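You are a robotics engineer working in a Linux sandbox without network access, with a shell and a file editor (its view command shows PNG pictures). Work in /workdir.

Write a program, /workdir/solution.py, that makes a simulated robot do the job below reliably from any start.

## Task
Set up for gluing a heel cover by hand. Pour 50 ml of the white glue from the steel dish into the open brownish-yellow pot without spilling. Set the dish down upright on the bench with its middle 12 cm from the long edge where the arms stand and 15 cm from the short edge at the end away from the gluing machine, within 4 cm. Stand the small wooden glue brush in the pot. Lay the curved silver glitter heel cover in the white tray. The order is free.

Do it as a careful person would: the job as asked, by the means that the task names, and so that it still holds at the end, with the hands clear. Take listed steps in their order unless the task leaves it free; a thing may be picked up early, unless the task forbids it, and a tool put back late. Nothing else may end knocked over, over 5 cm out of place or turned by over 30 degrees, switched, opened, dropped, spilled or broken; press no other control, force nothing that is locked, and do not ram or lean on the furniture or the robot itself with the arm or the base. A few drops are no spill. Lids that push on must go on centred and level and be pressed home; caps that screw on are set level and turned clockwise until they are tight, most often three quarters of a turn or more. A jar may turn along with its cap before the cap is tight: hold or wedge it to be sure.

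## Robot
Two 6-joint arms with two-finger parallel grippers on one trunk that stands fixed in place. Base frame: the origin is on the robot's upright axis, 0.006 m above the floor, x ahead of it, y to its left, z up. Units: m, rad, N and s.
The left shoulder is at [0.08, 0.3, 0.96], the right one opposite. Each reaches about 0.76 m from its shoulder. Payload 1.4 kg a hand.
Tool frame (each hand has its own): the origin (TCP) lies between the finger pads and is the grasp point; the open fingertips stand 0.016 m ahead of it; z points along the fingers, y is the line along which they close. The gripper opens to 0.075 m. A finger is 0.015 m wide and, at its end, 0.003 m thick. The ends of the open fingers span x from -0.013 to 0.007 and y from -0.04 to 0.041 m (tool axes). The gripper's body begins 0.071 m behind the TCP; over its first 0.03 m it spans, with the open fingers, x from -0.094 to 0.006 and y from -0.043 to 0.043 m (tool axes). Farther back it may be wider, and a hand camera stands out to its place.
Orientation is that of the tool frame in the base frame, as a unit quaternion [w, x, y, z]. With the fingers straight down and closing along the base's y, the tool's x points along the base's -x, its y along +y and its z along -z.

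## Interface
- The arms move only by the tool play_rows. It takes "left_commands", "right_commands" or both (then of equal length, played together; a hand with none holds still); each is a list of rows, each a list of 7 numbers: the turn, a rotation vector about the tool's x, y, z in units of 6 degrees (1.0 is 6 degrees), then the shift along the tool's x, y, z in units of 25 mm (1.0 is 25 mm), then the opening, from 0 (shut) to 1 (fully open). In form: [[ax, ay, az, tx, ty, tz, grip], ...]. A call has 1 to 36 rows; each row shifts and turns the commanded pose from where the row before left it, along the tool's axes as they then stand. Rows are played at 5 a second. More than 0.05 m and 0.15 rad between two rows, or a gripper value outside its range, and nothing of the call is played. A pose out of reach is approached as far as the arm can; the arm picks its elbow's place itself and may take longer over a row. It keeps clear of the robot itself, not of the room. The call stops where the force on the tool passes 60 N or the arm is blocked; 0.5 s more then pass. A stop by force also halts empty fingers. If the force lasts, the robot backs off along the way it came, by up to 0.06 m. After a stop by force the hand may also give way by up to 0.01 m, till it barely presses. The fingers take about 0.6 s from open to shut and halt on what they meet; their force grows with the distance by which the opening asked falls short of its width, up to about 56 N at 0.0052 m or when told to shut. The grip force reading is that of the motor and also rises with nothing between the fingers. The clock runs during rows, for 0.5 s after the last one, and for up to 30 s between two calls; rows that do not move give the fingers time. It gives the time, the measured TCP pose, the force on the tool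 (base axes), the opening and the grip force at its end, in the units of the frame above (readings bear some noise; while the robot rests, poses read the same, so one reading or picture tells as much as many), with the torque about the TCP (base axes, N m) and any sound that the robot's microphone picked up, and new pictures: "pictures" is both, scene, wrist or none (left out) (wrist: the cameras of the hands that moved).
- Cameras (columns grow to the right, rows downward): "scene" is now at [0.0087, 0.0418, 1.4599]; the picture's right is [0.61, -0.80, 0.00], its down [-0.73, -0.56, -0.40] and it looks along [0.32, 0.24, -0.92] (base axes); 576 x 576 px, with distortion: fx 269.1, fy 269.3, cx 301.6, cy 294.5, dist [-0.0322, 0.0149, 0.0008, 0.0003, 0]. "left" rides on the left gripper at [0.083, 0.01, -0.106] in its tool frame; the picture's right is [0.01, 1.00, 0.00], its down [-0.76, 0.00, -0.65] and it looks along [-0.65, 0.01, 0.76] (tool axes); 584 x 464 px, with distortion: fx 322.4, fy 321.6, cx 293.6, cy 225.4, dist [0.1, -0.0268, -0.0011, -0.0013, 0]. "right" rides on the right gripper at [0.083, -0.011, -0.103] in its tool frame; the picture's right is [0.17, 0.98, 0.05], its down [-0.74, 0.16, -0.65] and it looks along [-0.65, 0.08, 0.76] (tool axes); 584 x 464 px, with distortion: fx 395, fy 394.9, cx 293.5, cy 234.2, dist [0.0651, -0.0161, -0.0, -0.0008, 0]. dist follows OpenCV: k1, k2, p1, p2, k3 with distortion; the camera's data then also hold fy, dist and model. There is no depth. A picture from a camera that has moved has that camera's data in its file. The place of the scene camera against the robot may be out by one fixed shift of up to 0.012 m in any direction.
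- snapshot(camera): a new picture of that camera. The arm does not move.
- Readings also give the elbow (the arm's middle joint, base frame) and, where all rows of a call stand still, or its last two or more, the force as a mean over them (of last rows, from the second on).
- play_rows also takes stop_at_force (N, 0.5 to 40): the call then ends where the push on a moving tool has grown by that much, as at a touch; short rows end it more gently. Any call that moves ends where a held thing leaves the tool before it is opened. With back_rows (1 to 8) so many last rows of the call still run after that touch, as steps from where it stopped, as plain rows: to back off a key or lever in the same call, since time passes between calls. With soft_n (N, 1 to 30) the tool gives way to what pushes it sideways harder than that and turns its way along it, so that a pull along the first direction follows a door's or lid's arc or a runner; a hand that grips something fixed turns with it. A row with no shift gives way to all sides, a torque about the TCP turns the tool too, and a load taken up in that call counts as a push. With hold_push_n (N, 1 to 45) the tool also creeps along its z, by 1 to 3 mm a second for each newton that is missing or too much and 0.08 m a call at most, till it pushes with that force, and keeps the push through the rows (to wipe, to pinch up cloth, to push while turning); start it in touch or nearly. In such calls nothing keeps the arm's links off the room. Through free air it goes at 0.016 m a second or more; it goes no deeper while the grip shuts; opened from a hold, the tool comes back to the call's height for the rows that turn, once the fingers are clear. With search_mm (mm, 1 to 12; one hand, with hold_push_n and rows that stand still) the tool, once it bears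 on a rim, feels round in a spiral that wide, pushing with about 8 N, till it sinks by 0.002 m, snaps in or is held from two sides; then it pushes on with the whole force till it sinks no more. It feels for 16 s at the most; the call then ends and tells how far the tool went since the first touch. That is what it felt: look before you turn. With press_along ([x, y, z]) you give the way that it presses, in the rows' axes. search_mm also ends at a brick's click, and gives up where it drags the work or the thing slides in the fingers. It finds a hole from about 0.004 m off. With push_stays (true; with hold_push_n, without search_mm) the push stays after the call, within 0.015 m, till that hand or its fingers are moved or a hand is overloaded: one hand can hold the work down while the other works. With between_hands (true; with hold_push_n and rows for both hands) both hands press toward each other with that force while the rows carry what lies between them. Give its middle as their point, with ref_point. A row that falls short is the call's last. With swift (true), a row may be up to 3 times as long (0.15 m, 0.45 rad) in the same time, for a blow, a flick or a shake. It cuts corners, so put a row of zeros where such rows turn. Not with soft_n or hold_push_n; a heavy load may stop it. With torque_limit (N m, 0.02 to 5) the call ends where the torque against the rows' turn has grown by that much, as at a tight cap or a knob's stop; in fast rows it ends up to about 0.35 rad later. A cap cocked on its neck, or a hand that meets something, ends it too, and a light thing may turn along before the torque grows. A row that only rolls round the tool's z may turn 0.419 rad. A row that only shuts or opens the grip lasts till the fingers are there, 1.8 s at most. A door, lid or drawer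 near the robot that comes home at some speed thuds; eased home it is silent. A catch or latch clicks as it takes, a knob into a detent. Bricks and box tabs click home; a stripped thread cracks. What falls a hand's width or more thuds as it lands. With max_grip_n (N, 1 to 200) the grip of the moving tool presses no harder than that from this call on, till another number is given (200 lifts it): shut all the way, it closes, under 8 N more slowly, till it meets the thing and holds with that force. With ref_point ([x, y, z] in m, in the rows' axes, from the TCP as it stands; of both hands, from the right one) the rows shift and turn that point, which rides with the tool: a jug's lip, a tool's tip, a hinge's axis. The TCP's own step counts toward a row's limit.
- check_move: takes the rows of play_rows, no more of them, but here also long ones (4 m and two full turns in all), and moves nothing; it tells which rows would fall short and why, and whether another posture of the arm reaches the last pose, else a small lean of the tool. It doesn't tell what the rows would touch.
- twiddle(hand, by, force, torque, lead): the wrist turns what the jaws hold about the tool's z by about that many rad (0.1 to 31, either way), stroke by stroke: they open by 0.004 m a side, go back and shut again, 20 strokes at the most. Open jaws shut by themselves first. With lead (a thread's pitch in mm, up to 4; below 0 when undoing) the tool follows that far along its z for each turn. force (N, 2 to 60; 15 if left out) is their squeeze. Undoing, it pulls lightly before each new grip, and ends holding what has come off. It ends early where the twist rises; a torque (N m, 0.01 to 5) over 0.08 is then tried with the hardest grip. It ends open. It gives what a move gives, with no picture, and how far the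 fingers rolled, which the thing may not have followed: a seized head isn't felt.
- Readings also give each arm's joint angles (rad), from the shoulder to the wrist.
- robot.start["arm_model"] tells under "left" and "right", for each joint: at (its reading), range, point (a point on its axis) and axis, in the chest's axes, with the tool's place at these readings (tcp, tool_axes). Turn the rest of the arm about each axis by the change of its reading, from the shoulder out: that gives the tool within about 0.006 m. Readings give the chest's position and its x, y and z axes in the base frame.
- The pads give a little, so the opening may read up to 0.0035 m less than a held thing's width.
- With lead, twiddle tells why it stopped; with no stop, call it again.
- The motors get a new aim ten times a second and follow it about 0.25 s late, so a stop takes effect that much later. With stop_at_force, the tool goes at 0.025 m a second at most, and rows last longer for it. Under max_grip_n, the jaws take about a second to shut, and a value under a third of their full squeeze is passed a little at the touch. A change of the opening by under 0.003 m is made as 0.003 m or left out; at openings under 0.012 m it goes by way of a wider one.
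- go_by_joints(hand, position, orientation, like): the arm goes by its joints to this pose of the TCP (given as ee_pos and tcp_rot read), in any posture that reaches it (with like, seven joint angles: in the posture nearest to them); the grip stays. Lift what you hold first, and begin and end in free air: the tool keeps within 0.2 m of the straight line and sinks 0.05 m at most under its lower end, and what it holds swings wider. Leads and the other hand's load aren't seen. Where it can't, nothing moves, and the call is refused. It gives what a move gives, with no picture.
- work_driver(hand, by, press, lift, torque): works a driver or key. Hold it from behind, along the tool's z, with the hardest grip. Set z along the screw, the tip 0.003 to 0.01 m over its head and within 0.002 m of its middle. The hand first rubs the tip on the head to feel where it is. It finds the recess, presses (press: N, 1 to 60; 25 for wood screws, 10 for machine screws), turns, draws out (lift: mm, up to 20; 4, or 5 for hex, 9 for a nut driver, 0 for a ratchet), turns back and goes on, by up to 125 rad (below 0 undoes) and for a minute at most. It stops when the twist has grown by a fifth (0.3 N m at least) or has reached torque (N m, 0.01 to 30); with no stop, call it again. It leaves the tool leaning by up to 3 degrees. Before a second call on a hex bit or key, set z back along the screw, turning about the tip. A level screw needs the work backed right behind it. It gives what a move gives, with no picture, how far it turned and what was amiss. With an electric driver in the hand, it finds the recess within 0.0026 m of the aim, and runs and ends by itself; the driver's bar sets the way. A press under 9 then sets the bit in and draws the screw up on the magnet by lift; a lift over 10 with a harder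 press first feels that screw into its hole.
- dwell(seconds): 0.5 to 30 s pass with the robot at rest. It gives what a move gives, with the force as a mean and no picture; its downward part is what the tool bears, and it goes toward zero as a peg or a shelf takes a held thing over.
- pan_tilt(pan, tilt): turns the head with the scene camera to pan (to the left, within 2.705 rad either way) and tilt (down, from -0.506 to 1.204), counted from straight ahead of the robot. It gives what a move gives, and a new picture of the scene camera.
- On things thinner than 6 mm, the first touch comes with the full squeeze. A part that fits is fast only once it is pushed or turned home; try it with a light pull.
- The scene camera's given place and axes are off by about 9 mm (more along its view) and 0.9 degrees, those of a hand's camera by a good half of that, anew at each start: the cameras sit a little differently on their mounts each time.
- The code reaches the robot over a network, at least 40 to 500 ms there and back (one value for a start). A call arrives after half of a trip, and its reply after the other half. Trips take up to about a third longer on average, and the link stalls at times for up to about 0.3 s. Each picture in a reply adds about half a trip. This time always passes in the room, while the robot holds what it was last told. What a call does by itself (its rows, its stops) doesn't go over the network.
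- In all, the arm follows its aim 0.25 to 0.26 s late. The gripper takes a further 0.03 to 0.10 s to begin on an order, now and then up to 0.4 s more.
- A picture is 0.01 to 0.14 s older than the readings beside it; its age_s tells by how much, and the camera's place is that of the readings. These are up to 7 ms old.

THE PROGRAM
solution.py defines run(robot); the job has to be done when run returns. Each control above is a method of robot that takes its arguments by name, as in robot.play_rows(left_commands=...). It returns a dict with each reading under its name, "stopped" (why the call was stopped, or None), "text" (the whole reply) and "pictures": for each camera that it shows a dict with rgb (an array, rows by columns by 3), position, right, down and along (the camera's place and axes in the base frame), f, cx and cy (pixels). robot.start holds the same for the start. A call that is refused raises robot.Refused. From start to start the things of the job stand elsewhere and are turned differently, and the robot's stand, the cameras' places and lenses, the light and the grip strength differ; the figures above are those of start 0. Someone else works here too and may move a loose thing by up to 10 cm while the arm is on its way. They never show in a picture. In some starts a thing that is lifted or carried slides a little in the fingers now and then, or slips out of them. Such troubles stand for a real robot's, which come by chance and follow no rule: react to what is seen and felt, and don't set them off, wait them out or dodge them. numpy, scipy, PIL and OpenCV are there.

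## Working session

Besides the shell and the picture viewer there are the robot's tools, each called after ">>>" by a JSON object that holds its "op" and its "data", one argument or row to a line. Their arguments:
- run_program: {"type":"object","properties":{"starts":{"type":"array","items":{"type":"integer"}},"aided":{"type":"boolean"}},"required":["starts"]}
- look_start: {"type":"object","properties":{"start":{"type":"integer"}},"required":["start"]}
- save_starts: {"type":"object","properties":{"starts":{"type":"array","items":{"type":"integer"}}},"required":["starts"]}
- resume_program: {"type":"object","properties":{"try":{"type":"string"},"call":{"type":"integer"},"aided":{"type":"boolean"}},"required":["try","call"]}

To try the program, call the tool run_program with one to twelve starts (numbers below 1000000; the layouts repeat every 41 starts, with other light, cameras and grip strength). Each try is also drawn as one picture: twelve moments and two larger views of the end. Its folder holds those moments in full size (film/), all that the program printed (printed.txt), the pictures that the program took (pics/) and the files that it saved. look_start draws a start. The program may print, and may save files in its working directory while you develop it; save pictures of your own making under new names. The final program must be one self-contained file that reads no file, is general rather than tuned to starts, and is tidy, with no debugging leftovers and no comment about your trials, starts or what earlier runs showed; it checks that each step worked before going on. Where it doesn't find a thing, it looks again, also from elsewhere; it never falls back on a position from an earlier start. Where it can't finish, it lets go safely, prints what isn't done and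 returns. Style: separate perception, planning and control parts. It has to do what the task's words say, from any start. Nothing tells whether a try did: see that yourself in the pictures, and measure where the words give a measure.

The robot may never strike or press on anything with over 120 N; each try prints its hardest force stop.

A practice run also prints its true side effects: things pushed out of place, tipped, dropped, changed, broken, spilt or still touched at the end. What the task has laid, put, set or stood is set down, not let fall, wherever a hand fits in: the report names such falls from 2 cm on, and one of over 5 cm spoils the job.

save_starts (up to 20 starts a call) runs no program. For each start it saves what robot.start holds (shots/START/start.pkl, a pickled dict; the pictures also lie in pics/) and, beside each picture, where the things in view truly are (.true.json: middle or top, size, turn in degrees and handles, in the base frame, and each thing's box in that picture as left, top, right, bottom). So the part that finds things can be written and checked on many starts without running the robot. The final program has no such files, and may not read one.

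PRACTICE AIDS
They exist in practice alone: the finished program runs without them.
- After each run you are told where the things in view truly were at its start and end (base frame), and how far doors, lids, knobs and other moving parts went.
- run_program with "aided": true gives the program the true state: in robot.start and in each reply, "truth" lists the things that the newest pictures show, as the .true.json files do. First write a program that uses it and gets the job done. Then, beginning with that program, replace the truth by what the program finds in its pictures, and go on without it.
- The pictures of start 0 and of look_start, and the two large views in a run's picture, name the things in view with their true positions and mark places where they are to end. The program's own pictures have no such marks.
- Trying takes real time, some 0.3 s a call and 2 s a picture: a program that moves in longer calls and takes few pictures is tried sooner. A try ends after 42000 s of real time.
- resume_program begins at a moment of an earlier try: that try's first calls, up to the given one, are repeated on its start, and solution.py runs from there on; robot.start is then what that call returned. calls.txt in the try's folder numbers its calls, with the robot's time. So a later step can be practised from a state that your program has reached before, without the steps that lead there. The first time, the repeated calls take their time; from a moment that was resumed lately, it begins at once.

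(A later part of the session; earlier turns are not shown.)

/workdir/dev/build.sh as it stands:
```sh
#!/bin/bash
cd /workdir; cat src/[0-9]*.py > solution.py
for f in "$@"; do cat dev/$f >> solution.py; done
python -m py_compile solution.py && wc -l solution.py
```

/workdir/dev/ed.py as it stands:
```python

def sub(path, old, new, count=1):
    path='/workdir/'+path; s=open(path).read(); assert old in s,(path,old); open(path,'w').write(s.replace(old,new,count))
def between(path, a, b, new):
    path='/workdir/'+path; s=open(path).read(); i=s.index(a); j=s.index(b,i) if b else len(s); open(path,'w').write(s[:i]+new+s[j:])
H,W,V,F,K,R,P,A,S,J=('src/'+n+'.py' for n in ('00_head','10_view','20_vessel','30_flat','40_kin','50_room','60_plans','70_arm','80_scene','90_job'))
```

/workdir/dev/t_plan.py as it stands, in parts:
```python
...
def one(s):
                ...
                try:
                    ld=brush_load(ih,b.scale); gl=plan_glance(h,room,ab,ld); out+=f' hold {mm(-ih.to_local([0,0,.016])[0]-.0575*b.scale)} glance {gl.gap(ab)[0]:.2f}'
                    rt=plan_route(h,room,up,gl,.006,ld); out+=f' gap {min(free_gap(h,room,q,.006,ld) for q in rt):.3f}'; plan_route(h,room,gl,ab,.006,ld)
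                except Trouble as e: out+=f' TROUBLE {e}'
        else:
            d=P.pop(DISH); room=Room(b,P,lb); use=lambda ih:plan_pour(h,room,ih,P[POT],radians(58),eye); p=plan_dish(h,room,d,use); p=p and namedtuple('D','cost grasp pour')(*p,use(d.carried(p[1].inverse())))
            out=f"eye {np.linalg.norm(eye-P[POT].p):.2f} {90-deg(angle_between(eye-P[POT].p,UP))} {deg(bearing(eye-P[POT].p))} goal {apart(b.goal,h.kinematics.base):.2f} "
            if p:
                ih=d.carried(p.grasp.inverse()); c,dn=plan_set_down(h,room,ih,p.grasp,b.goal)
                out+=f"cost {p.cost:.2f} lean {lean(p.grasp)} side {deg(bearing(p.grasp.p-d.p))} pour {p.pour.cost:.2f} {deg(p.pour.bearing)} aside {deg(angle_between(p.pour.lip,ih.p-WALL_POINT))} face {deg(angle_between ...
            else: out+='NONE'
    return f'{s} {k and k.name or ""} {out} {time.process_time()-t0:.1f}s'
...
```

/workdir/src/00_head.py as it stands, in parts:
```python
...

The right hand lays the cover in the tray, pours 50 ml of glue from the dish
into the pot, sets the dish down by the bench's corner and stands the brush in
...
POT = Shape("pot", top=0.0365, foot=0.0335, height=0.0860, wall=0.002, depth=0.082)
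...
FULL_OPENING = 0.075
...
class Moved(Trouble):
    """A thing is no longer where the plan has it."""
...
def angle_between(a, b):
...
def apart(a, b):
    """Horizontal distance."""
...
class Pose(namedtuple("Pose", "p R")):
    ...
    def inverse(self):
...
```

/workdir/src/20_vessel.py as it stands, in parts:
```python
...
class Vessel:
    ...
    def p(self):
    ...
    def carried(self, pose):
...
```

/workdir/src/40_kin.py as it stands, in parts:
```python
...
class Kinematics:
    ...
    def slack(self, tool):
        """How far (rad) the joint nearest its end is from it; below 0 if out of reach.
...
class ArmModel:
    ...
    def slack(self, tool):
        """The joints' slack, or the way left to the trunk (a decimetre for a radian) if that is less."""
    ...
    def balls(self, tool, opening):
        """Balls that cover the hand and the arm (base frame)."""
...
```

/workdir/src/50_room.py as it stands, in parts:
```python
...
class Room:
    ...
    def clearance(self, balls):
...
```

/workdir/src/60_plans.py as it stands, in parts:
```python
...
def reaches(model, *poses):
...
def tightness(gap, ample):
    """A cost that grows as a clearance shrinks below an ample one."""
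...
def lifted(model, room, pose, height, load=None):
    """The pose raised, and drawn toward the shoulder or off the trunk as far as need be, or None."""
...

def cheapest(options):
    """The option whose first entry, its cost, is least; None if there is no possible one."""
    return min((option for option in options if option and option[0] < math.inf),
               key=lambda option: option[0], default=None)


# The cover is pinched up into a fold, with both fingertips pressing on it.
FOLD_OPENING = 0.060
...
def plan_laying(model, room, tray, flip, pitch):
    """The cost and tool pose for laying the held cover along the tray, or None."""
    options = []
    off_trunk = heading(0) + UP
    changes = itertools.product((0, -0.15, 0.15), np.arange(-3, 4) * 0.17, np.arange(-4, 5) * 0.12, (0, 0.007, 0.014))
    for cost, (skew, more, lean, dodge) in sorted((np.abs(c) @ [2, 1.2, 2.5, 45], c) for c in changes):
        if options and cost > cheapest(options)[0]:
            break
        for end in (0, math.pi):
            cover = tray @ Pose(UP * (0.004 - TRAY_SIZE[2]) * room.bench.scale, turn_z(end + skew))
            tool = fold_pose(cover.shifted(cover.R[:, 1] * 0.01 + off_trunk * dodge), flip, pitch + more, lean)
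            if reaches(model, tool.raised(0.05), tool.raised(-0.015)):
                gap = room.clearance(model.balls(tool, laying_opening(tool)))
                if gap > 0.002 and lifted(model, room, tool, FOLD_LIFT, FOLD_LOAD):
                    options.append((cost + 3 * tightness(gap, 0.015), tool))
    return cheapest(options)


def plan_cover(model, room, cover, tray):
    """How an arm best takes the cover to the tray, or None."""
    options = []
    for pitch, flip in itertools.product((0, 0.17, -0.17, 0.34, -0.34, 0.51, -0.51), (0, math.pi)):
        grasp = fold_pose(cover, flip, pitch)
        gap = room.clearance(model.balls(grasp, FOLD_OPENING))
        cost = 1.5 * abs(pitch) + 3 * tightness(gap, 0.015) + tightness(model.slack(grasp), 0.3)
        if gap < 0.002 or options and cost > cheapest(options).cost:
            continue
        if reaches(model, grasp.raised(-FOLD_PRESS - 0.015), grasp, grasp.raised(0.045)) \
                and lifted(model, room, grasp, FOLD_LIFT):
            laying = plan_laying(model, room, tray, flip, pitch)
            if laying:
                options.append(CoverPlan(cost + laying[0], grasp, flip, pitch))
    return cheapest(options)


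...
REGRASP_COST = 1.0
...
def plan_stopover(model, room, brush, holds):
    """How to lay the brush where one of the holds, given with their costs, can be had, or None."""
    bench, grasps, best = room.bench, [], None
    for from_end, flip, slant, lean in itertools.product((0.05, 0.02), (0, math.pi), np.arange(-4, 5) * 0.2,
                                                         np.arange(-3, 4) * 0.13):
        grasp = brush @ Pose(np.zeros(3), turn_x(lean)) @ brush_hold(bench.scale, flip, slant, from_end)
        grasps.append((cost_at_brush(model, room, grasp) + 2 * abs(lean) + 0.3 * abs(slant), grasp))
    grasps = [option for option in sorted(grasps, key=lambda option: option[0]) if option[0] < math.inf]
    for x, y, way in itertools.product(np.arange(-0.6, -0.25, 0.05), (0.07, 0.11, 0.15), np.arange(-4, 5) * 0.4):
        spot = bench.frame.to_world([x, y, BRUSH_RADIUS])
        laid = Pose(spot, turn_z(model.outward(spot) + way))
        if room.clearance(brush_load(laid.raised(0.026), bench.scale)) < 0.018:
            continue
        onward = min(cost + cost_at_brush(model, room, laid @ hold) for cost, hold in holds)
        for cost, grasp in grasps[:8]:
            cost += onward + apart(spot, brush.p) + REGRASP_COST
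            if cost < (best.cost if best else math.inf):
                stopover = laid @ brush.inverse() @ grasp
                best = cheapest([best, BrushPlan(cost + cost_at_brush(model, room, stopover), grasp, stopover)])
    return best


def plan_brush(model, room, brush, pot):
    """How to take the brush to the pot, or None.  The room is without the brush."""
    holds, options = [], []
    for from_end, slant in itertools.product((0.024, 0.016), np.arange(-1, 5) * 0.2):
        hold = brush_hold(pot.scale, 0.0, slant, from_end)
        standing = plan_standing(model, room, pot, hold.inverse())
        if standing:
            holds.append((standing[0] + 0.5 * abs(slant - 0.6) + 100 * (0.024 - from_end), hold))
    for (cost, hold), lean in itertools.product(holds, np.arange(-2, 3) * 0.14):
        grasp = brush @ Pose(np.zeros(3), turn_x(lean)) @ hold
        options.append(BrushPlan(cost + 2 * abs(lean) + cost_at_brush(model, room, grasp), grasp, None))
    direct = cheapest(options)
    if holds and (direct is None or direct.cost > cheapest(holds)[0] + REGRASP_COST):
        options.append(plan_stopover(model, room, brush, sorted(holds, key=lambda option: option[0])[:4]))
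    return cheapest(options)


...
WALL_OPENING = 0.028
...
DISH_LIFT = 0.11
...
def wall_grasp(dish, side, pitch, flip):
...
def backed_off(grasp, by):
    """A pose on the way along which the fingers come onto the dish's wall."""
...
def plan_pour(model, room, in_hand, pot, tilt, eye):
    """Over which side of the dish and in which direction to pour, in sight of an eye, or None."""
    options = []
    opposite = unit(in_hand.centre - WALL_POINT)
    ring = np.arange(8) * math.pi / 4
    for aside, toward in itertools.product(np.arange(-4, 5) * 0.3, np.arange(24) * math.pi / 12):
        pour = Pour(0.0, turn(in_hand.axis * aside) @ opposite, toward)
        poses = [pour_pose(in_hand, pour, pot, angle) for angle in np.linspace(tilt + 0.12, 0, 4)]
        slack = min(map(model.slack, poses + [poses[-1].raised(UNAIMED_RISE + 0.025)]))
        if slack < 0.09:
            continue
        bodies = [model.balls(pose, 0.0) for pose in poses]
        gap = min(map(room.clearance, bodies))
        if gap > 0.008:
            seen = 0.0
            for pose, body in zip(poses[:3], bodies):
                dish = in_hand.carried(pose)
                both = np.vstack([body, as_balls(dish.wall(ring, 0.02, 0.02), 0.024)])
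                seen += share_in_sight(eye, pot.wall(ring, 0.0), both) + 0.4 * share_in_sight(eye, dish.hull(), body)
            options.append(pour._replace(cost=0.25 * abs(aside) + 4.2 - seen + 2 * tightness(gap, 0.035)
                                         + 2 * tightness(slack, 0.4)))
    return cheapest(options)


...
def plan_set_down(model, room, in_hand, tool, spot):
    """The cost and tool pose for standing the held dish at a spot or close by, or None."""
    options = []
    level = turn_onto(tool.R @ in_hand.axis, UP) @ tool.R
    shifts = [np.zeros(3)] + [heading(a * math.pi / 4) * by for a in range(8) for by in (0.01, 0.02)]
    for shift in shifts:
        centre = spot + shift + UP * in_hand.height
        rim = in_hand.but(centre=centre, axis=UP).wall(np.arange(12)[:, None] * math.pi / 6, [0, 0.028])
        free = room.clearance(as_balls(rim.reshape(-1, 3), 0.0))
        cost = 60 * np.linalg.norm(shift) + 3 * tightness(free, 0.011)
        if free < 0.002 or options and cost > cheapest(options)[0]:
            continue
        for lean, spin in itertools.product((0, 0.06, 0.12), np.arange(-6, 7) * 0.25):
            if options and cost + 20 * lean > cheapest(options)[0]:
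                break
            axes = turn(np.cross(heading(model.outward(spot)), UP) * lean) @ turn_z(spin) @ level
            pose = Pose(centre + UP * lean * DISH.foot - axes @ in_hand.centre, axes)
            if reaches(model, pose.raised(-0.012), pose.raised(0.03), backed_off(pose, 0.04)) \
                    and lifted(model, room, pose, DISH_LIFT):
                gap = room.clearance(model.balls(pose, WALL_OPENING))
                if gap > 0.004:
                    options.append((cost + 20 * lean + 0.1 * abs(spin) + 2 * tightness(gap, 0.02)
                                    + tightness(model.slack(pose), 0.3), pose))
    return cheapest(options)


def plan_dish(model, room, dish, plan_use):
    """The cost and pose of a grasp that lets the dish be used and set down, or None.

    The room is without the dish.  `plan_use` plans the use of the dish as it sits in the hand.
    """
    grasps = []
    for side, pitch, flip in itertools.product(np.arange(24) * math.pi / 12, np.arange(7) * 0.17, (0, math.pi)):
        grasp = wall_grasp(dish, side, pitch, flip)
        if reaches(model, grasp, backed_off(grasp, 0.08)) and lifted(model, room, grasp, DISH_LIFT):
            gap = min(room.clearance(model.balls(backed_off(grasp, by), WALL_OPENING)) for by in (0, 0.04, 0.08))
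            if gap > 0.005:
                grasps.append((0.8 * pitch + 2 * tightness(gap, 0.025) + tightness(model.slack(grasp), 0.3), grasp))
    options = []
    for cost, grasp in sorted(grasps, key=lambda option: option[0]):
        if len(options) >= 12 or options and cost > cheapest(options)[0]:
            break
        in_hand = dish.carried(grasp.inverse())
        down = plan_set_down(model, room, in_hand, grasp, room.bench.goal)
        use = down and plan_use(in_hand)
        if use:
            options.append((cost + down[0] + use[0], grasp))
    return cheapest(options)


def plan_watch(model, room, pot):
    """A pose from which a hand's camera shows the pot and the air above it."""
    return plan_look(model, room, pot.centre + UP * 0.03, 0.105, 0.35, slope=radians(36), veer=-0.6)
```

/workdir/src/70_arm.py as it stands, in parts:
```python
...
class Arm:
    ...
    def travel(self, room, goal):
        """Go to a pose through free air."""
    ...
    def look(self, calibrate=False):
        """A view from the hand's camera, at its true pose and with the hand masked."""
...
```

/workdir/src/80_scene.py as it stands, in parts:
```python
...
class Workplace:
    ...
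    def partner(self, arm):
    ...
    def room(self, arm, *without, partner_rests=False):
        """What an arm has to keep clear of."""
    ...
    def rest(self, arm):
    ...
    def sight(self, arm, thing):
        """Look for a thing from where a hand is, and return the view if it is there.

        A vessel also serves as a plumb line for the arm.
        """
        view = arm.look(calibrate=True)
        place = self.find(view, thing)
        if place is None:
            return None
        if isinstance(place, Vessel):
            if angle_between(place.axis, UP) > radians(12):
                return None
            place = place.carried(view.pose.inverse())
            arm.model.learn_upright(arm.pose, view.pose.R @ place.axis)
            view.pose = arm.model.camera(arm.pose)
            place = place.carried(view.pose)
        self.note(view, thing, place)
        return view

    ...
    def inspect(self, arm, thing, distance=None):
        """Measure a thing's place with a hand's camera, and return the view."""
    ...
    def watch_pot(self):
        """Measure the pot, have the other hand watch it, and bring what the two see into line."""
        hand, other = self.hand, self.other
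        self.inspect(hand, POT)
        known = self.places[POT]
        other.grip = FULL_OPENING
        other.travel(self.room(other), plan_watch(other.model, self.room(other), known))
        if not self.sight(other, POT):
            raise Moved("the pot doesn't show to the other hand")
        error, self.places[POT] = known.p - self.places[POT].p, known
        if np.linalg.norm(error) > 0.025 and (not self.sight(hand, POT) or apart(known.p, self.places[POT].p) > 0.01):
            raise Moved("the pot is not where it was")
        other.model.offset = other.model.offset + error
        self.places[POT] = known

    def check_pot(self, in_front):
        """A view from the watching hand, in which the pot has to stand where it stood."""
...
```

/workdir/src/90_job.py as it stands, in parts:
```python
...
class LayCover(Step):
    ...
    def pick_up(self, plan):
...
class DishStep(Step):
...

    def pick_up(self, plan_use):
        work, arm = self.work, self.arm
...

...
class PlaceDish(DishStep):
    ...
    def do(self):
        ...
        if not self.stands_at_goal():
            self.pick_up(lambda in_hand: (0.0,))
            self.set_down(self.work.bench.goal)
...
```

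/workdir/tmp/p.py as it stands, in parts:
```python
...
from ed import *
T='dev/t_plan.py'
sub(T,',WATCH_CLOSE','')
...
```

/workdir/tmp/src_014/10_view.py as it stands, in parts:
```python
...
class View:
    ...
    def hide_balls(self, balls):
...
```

```bash
cd /workdir/dev && python - <<'E'
from ed import *
sub(P,'''            options.append(pour._replace(cost=0.25 * abs(aside) + 4.2 - seen + 2 * tightness(gap, 0.035)
                                         + 2 * tightness(slack, 0.4)))
''','''            averted = max(angle_between(poses[1].R @ in_hand.axis, eye - pot.p) - radians(55), 0)
            options.append(pour._replace(cost=0.25 * abs(aside) + 4.2 - seen + 10 * averted
                                         + 2 * tightness(gap, 0.035) + 2 * tightness(slack, 0.4)))
''')
between(P,'def plan_dish(','def plan_watch','''def cost_at_dish(model, room, grasp):
    """What it costs to have the fingers on the dish's wall; infinite if they can't be."""
    if not (reaches(model, grasp, backed_off(grasp, 0.08)) and lifted(model, room, grasp, DISH_LIFT)):
        return math.inf
    gap = min(room.clearance(model.balls(backed_off(grasp, by), WALL_OPENING)) for by in (0, 0.04, 0.08))
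    return 2 * tightness(gap, 0.025) + tightness(model.slack(grasp), 0.3) if gap > 0.005 else math.inf


def plan_dish(model, room, dish, plan_use=None):
    """The cost and pose of a grasp for setting the dish down at its goal, or None.  The room is without it.

    `plan_use` plans a use of the dish as it sits in the hand.  That comes first, even if it takes a second grasp.
    """
    options = []
    for pitch, flip in itertools.product(np.arange(7) * 0.17, (0, math.pi)):
        grasps = [wall_grasp(dish, side, pitch, flip) for side in np.arange(24) * math.pi / 12]
        grasps = ranked((0.8 * pitch + cost_at_dish(model, room, grasp), grasp) for grasp in grasps)[:4]
        if not grasps:
            continue
        in_hand = dish.carried(grasps[0][1].inverse())
        use = cost_of(plan_use(in_hand)) if plan_use else 0.0
        for cost, grasp in grasps:
            if cost + use < cost_of(cheapest(options)):
                down = cost_of(plan_set_down(model, room, in_hand, grasp, room.bench.goal))
                options.append((cost + use + min(down, 4 * REGRASP_COST if plan_use else math.inf), grasp))
    return cheapest(options)


''')
between(P,'def cheapest(','# The cover is pinched','''def cost_of(option):
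    """An option is None if it is impossible, else a tuple that begins with its cost."""
    return option[0] if option else math.inf


def ranked(options):
    """The possible options, cheapest first."""
    return sorted((option for option in options if cost_of(option) < math.inf), key=cost_of)


def cheapest(options):
    return next(iter(ranked(options)), None)


''')
sub(P,"    grasps = [option for option in sorted(grasps, key=lambda option: option[0]) if option[0] < math.inf]\n","    grasps = ranked(grasps)[:8]\n")
sub(P,"in grasps[:8]:","in grasps:")
sub(P,"if cost < (best.cost if best else math.inf):","if cost < cost_of(best):")
sub(P,'''    direct = cheapest(options)
    if holds and (direct is None or direct.cost > cheapest(holds)[0] + REGRASP_COST):
        options.append(plan_stopover(model, room, brush, sorted(holds, key=lambda option: option[0])[:4]))
''','''    if cost_of(cheapest(options)) > cost_of(cheapest(holds)) + REGRASP_COST:
        options.append(plan_stopover(model, room, brush, ranked(holds)[:4]))
''')
sub(P,"if options and cost > cheapest(options)[0]:","if cost > cost_of(cheapest(options)):",5)
sub(P,"or options and cost > cheapest(options).cost:","or cost > cost_of(cheapest(options)):")
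sub(P,"or options and cost > cheapest(options)[0]:","or cost > cost_of(cheapest(options)):")
sub(P,"if options and cost + 20 * lean > cheapest(options)[0]:","if cost + 20 * lean > cost_of(cheapest(options)):")
sub(P,"0.105, 0.35, slope","0.105, 0.41, slope")
between(S,'''        other.grip = FULL_OPENING
        other.travel(self.room(other), plan_watch''','    def check_pot','''        self.rest(hand)
        other.grip = FULL_OPENING
        other.travel(self.room(other), plan_watch(other.model, self.room(other), known))
        if not self.sight(other, POT):
            raise Moved("the pot doesn't show to the other hand")
        error, self.places[POT] = known.p - self.places[POT].p, known
        if np.linalg.norm(error) > 0.03:
            self.inspect(hand, POT)
            if apart(known.p, self.places[POT].p) > 0.02:
                raise Moved("the pot is not where it was")
        other.model.offset = other.model.offset + error
        self.places[POT] = known

''')
sub(S,'''        view = arm.look(calibrate=True)
''','''        view = arm.look(calibrate=True)
        view.hide_balls(self.partner(arm).balls)
''')
sub('dev/t_plan.py','c,dn=plan_set_down(h,room,ih,p.grasp,b.goal)','c,dn=plan_set_down(h,room,ih,p.grasp,b.goal) or (0,p.grasp)')
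E
grep -n "cheapest(options)\[0\]" ../src/*.py; OMP_NUM_THREADS=1 python t_plan.py dish; python /tmp/q.py | tail -22
```

```text
0  eye 0.43 56 107 goal 0.65 cost 1.44 lean 42 side -141 pour 0.89 135 aside 17 face 21 off 0.00 slack 1.17 0.48 2.7s
1  eye 0.43 56 104 goal 0.57 cost 1.21 lean 20 side -167 pour 1.08 135 aside 67 face 23 off 0.00 slack 0.69 0.74 2.4s
2  eye 0.43 56 107 goal 0.63 cost 1.32 lean 26 side -153 pour 1.01 135 aside 50 face 22 off 0.00 slack 0.93 0.24 2.3s
3  eye 0.43 56 133 goal 0.73 cost 3.15 lean 51 side -127 pour 0.89 135 aside 34 face 12 off 0.02 slack 0.64 0.17 1.5s
4  eye 0.43 56 122 goal 0.59 cost 1.39 lean 42 side -126 pour 0.85 135 aside 34 face 15 off 0.00 slack 1.27 0.92 2.0s
5  eye 0.43 56 113 goal 0.69 cost 2.08 lean 51 side -142 pour 0.94 120 aside 17 face 13 off 0.00 slack 0.56 0.26 1.4s
6  eye 0.43 56 99 goal 0.60 cost 1.18 lean 20 side -152 pour 1.02 135 aside 50 face 26 off 0.00 slack 1.02 0.35 2.3s
7  eye 0.43 56 107 goal 0.64 cost 1.41 lean 33 side -154 pour 1.00 135 aside 50 face 22 off 0.00 slack 0.87 0.38 1.9s
8  eye 0.43 56 106 goal 0.60 cost 1.34 lean 20 side -152 pour 1.20 135 aside 67 face 22 off 0.00 slack 0.79 0.31 2.0s
9  eye 0.43 56 109 goal 0.60 cost 1.41 lean 26 side -153 pour 1.14 135 aside 50 face 20 off 0.00 slack 0.84 0.56 1.9s
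10  eye 0.43 56 105 goal 0.61 cost 1.45 lean 33 side -139 pour 1.04 120 aside 51 face 15 off 0.00 slack 1.02 0.58 2.0s
11  eye 0.43 56 108 goal 0.66 cost 1.49 lean 42 side -156 pour 0.94 135 aside 34 face 21 off 0.00 slack 0.90 0.32 2.6s
12  eye 0.43 56 105 goal 0.57 cost 1.34 lean 20 side -167 pour 1.20 135 aside 67 face 22 off 0.00 slack 0.66 0.75 2.1s
13  eye 0.43 56 105 goal 0.62 cost 1.34 lean 20 side -167 pour 1.21 135 aside 67 face 22 off 0.00 slack 0.67 0.33 2.3s
14  eye 0.43 56 109 goal 0.64 cost 1.51 lean 42 side -126 pour 0.97 120 aside 34 face 14 off 0.00 slack 0.95 0.57 2.0s
15  eye 0.43 56 109 goal 0.67 cost 1.56 lean 42 side -126 pour 0.97 120 aside 34 face 14 off 0.00 slack 1.13 0.26 3.0s
16  eye 0.43 56 103 goal 0.62 cost 1.21 lean 20 side 178 pour 1.08 135 aside 67 face 23 off 0.00 slack 0.43 0.28 2.1s
17  eye 0.43 56 108 goal 0.65 cost 1.48 lean 42 side -126 pour 0.93 135 aside 34 face 21 off 0.00 slack 0.79 0.46 1.9s
18  eye 0.43 56 105 goal 0.61 cost 1.34 lean 20 side -167 pour 1.20 135 aside 67 face 22 off 0.00 slack 0.45 0.34 2.1s
19  eye 0.43 56 104 goal 0.64 cost 1.43 lean 33 side -155 pour 1.02 120 aside 34 face 16 off 0.00 slack 0.77 0.35 2.0s
20  eye 0.43 56 100 goal 0.55 cost 1.19 lean 20 side -167 pour 1.06 135 aside 50 face 25 off 0.00 slack 0.78 0.83 2.1s
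21  eye 0.43 56 125 goal 0.61 cost 1.75 lean 42 side -141 pour 1.21 135 aside 34 face 14 off 0.00 slack 1.12 0.84 1.9s
22  eye 0.43 56 89 goal 0.31 cost 1.07 lean 17 side 180 pour 1.07 135 aside 66 face 31 off 0.00 slack 0.52 0.57 2.4s
23  eye 0.43 56 113 goal 0.70 cost 1.48 lean 51 side -112 pour 0.69 135 aside 34 face 18 off 0.00 slack 1.03 0.23 3.3s
24  eye 0.43 56 123 goal 0.61 cost 1.41 lean 33 side -124 pour 1.00 150 aside 50 face 21 off 0.00 slack 0.99 0.35 2.0s
25  eye 0.43 56 110 goal 0.67 cost 1.50 lean 42 side -126 pour 0.95 135 aside 34 face 20 off 0.00 slack 0.88 0.27 2.2s
26  eye 0.43 56 110 goal 0.64 cost 1.27 lean 33 side -124 pour 0.84 135 aside 34 face 20 off 0.00 slack 0.48 0.30 2.0s
27  eye 0.43 56 111 goal 0.64 cost 1.53 lean 33 side -154 pour 1.12 135 aside 51 face 20 off 0.00 slack 0.94 0.35 2.3s
28  eye 0.43 56 91 goal 0.34 cost 1.07 lean 17 side 180 pour 1.07 135 aside 67 face 30 off 0.00 slack 0.57 0.58 2.6s
29  eye 0.43 56 98 goal 0.60 cost 1.08 lean 17 side -165 pour 1.08 135 aside 66 face 26 off 0.00 slack 0.55 0.41 2.3s
30  eye 0.43 56 109 goal 0.61 cost 1.34 lean 20 side 178 pour 1.20 135 aside 67 face 21 off 0.00 slack 0.40 0.42 2.2s
31  eye 0.43 56 105 goal 0.60 cost 1.21 lean 20 side 178 pour 1.08 135 aside 67 face 22 off 0.00 slack 0.31 0.51 2.0s
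32  eye 0.43 56 102 goal 0.54 cost 1.21 lean 20 side 178 pour 1.08 135 aside 67 face 24 off 0.00 slack 0.47 0.71 2.1s
33  eye 0.43 56 106 goal 0.59 cost 1.21 lean 20 side 178 pour 1.08 135 aside 67 face 22 off 0.00 slack 0.46 0.54 2.3s
34  eye 0.43 56 102 goal 0.56 cost 1.21 lean 20 side 178 pour 1.08 135 aside 67 face 24 off 0.00 slack 0.54 0.61 2.5s
35  eye 0.43 56 104 goal 0.58 cost 1.21 lean 20 side -152 pour 1.08 135 aside 67 face 23 off 0.00 slack 0.88 0.46 2.1s
36  eye 0.43 56 101 goal 0.61 cost 1.21 lean 20 side 163 pour 1.08 135 aside 67 face 25 off 0.00 slack 0.44 0.41 2.4s
37  eye 0.43 56 137 goal 0.73 cost 3.39 lean 51 side -127 pour 1.08 135 aside 50 face 12 off 0.02 slack 0.20 0.16 0.7s
38  eye 0.43 56 119 goal 0.61 cost 1.39 lean 42 side -126 pour 0.84 135 aside 34 face 16 off 0.00 slack 1.20 0.71 2.2s
39  eye 0.43 56 98 goal 0.59 cost 1.12 lean 17 side 180 pour 1.12 135 aside 66 face 26 off 0.00 slack 0.33 0.60 2.3s
    [ 0.9 50.6  8.8] (np.float64(0.55), 135)
    [  0.9 -50.6   8.8] (np.float64(6.53), 240)
    [ 0.7 50.6  8.4] (np.float64(0.49), 135)
    [  0.7 -50.6   8.4] (np.float64(5.79), 330)
1.415347347002084
389 eye 0.48 47 114 left tcp [0.5017 0.2054 1.0997] ih [-10.1  51.5   9. ] [-0.5808  0.2574 -0.7723] goal [ 0.7613 -0.2653  0.7701] 0.7020505683283305
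0.6342091385386429 135 48
    [ 0.  50.6  6.5] (np.float64(8.99), 300)
    [ -0.  -50.6   6.5] None
    [-0.1 50.6  7.6] None
    [ -0.1 -50.6   7.6] None
    [ 0.2 50.6  8.4] (np.float64(1.66), 120)
    [  0.2 -50.6   8.4] (np.float64(8.68), 300)
    [ 0.5 50.6  8.9] (np.float64(0.85), 135)
    [  0.5 -50.6   8.9] (np.float64(7.89), 270)
    [ 0.8 50.6  9. ] (np.float64(0.62), 135)
    [  0.8 -50.6   9. ] (np.float64(7.45), 270)
    [ 0.9 50.6  8.8] (np.float64(0.49), 135)
    [  0.9 -50.6   8.8] (np.float64(6.5), 240)
    [ 0.6 50.6  8.4] (np.float64(0.48), 135)
    [  0.6 -50.6   8.4] (np.float64(6.0), 330)
1.3827348563903494
```

```bash
cd /workdir/dev && python - <<'E'
from ed import *
sub(J,"self.pick_up(lambda in_hand: (0.0,))","self.pick_up()")
sub(J,"def pick_up(self, plan_use):","def pick_up(self, plan_use=None):")
between(H,'The right hand lays','Parts:','''The nearer hand lays the cover in the tray.  The right hand pours 50 ml of glue
from the dish into the pot, with the left hand's camera watching, sets the dish
down by the bench's corner and stands the brush in the pot.  The head camera
finds things roughly, the hand cameras measure them.

''')
E
cd .. && dev/build.sh shim.py trace.py
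```

```text
2394 solution.py
```

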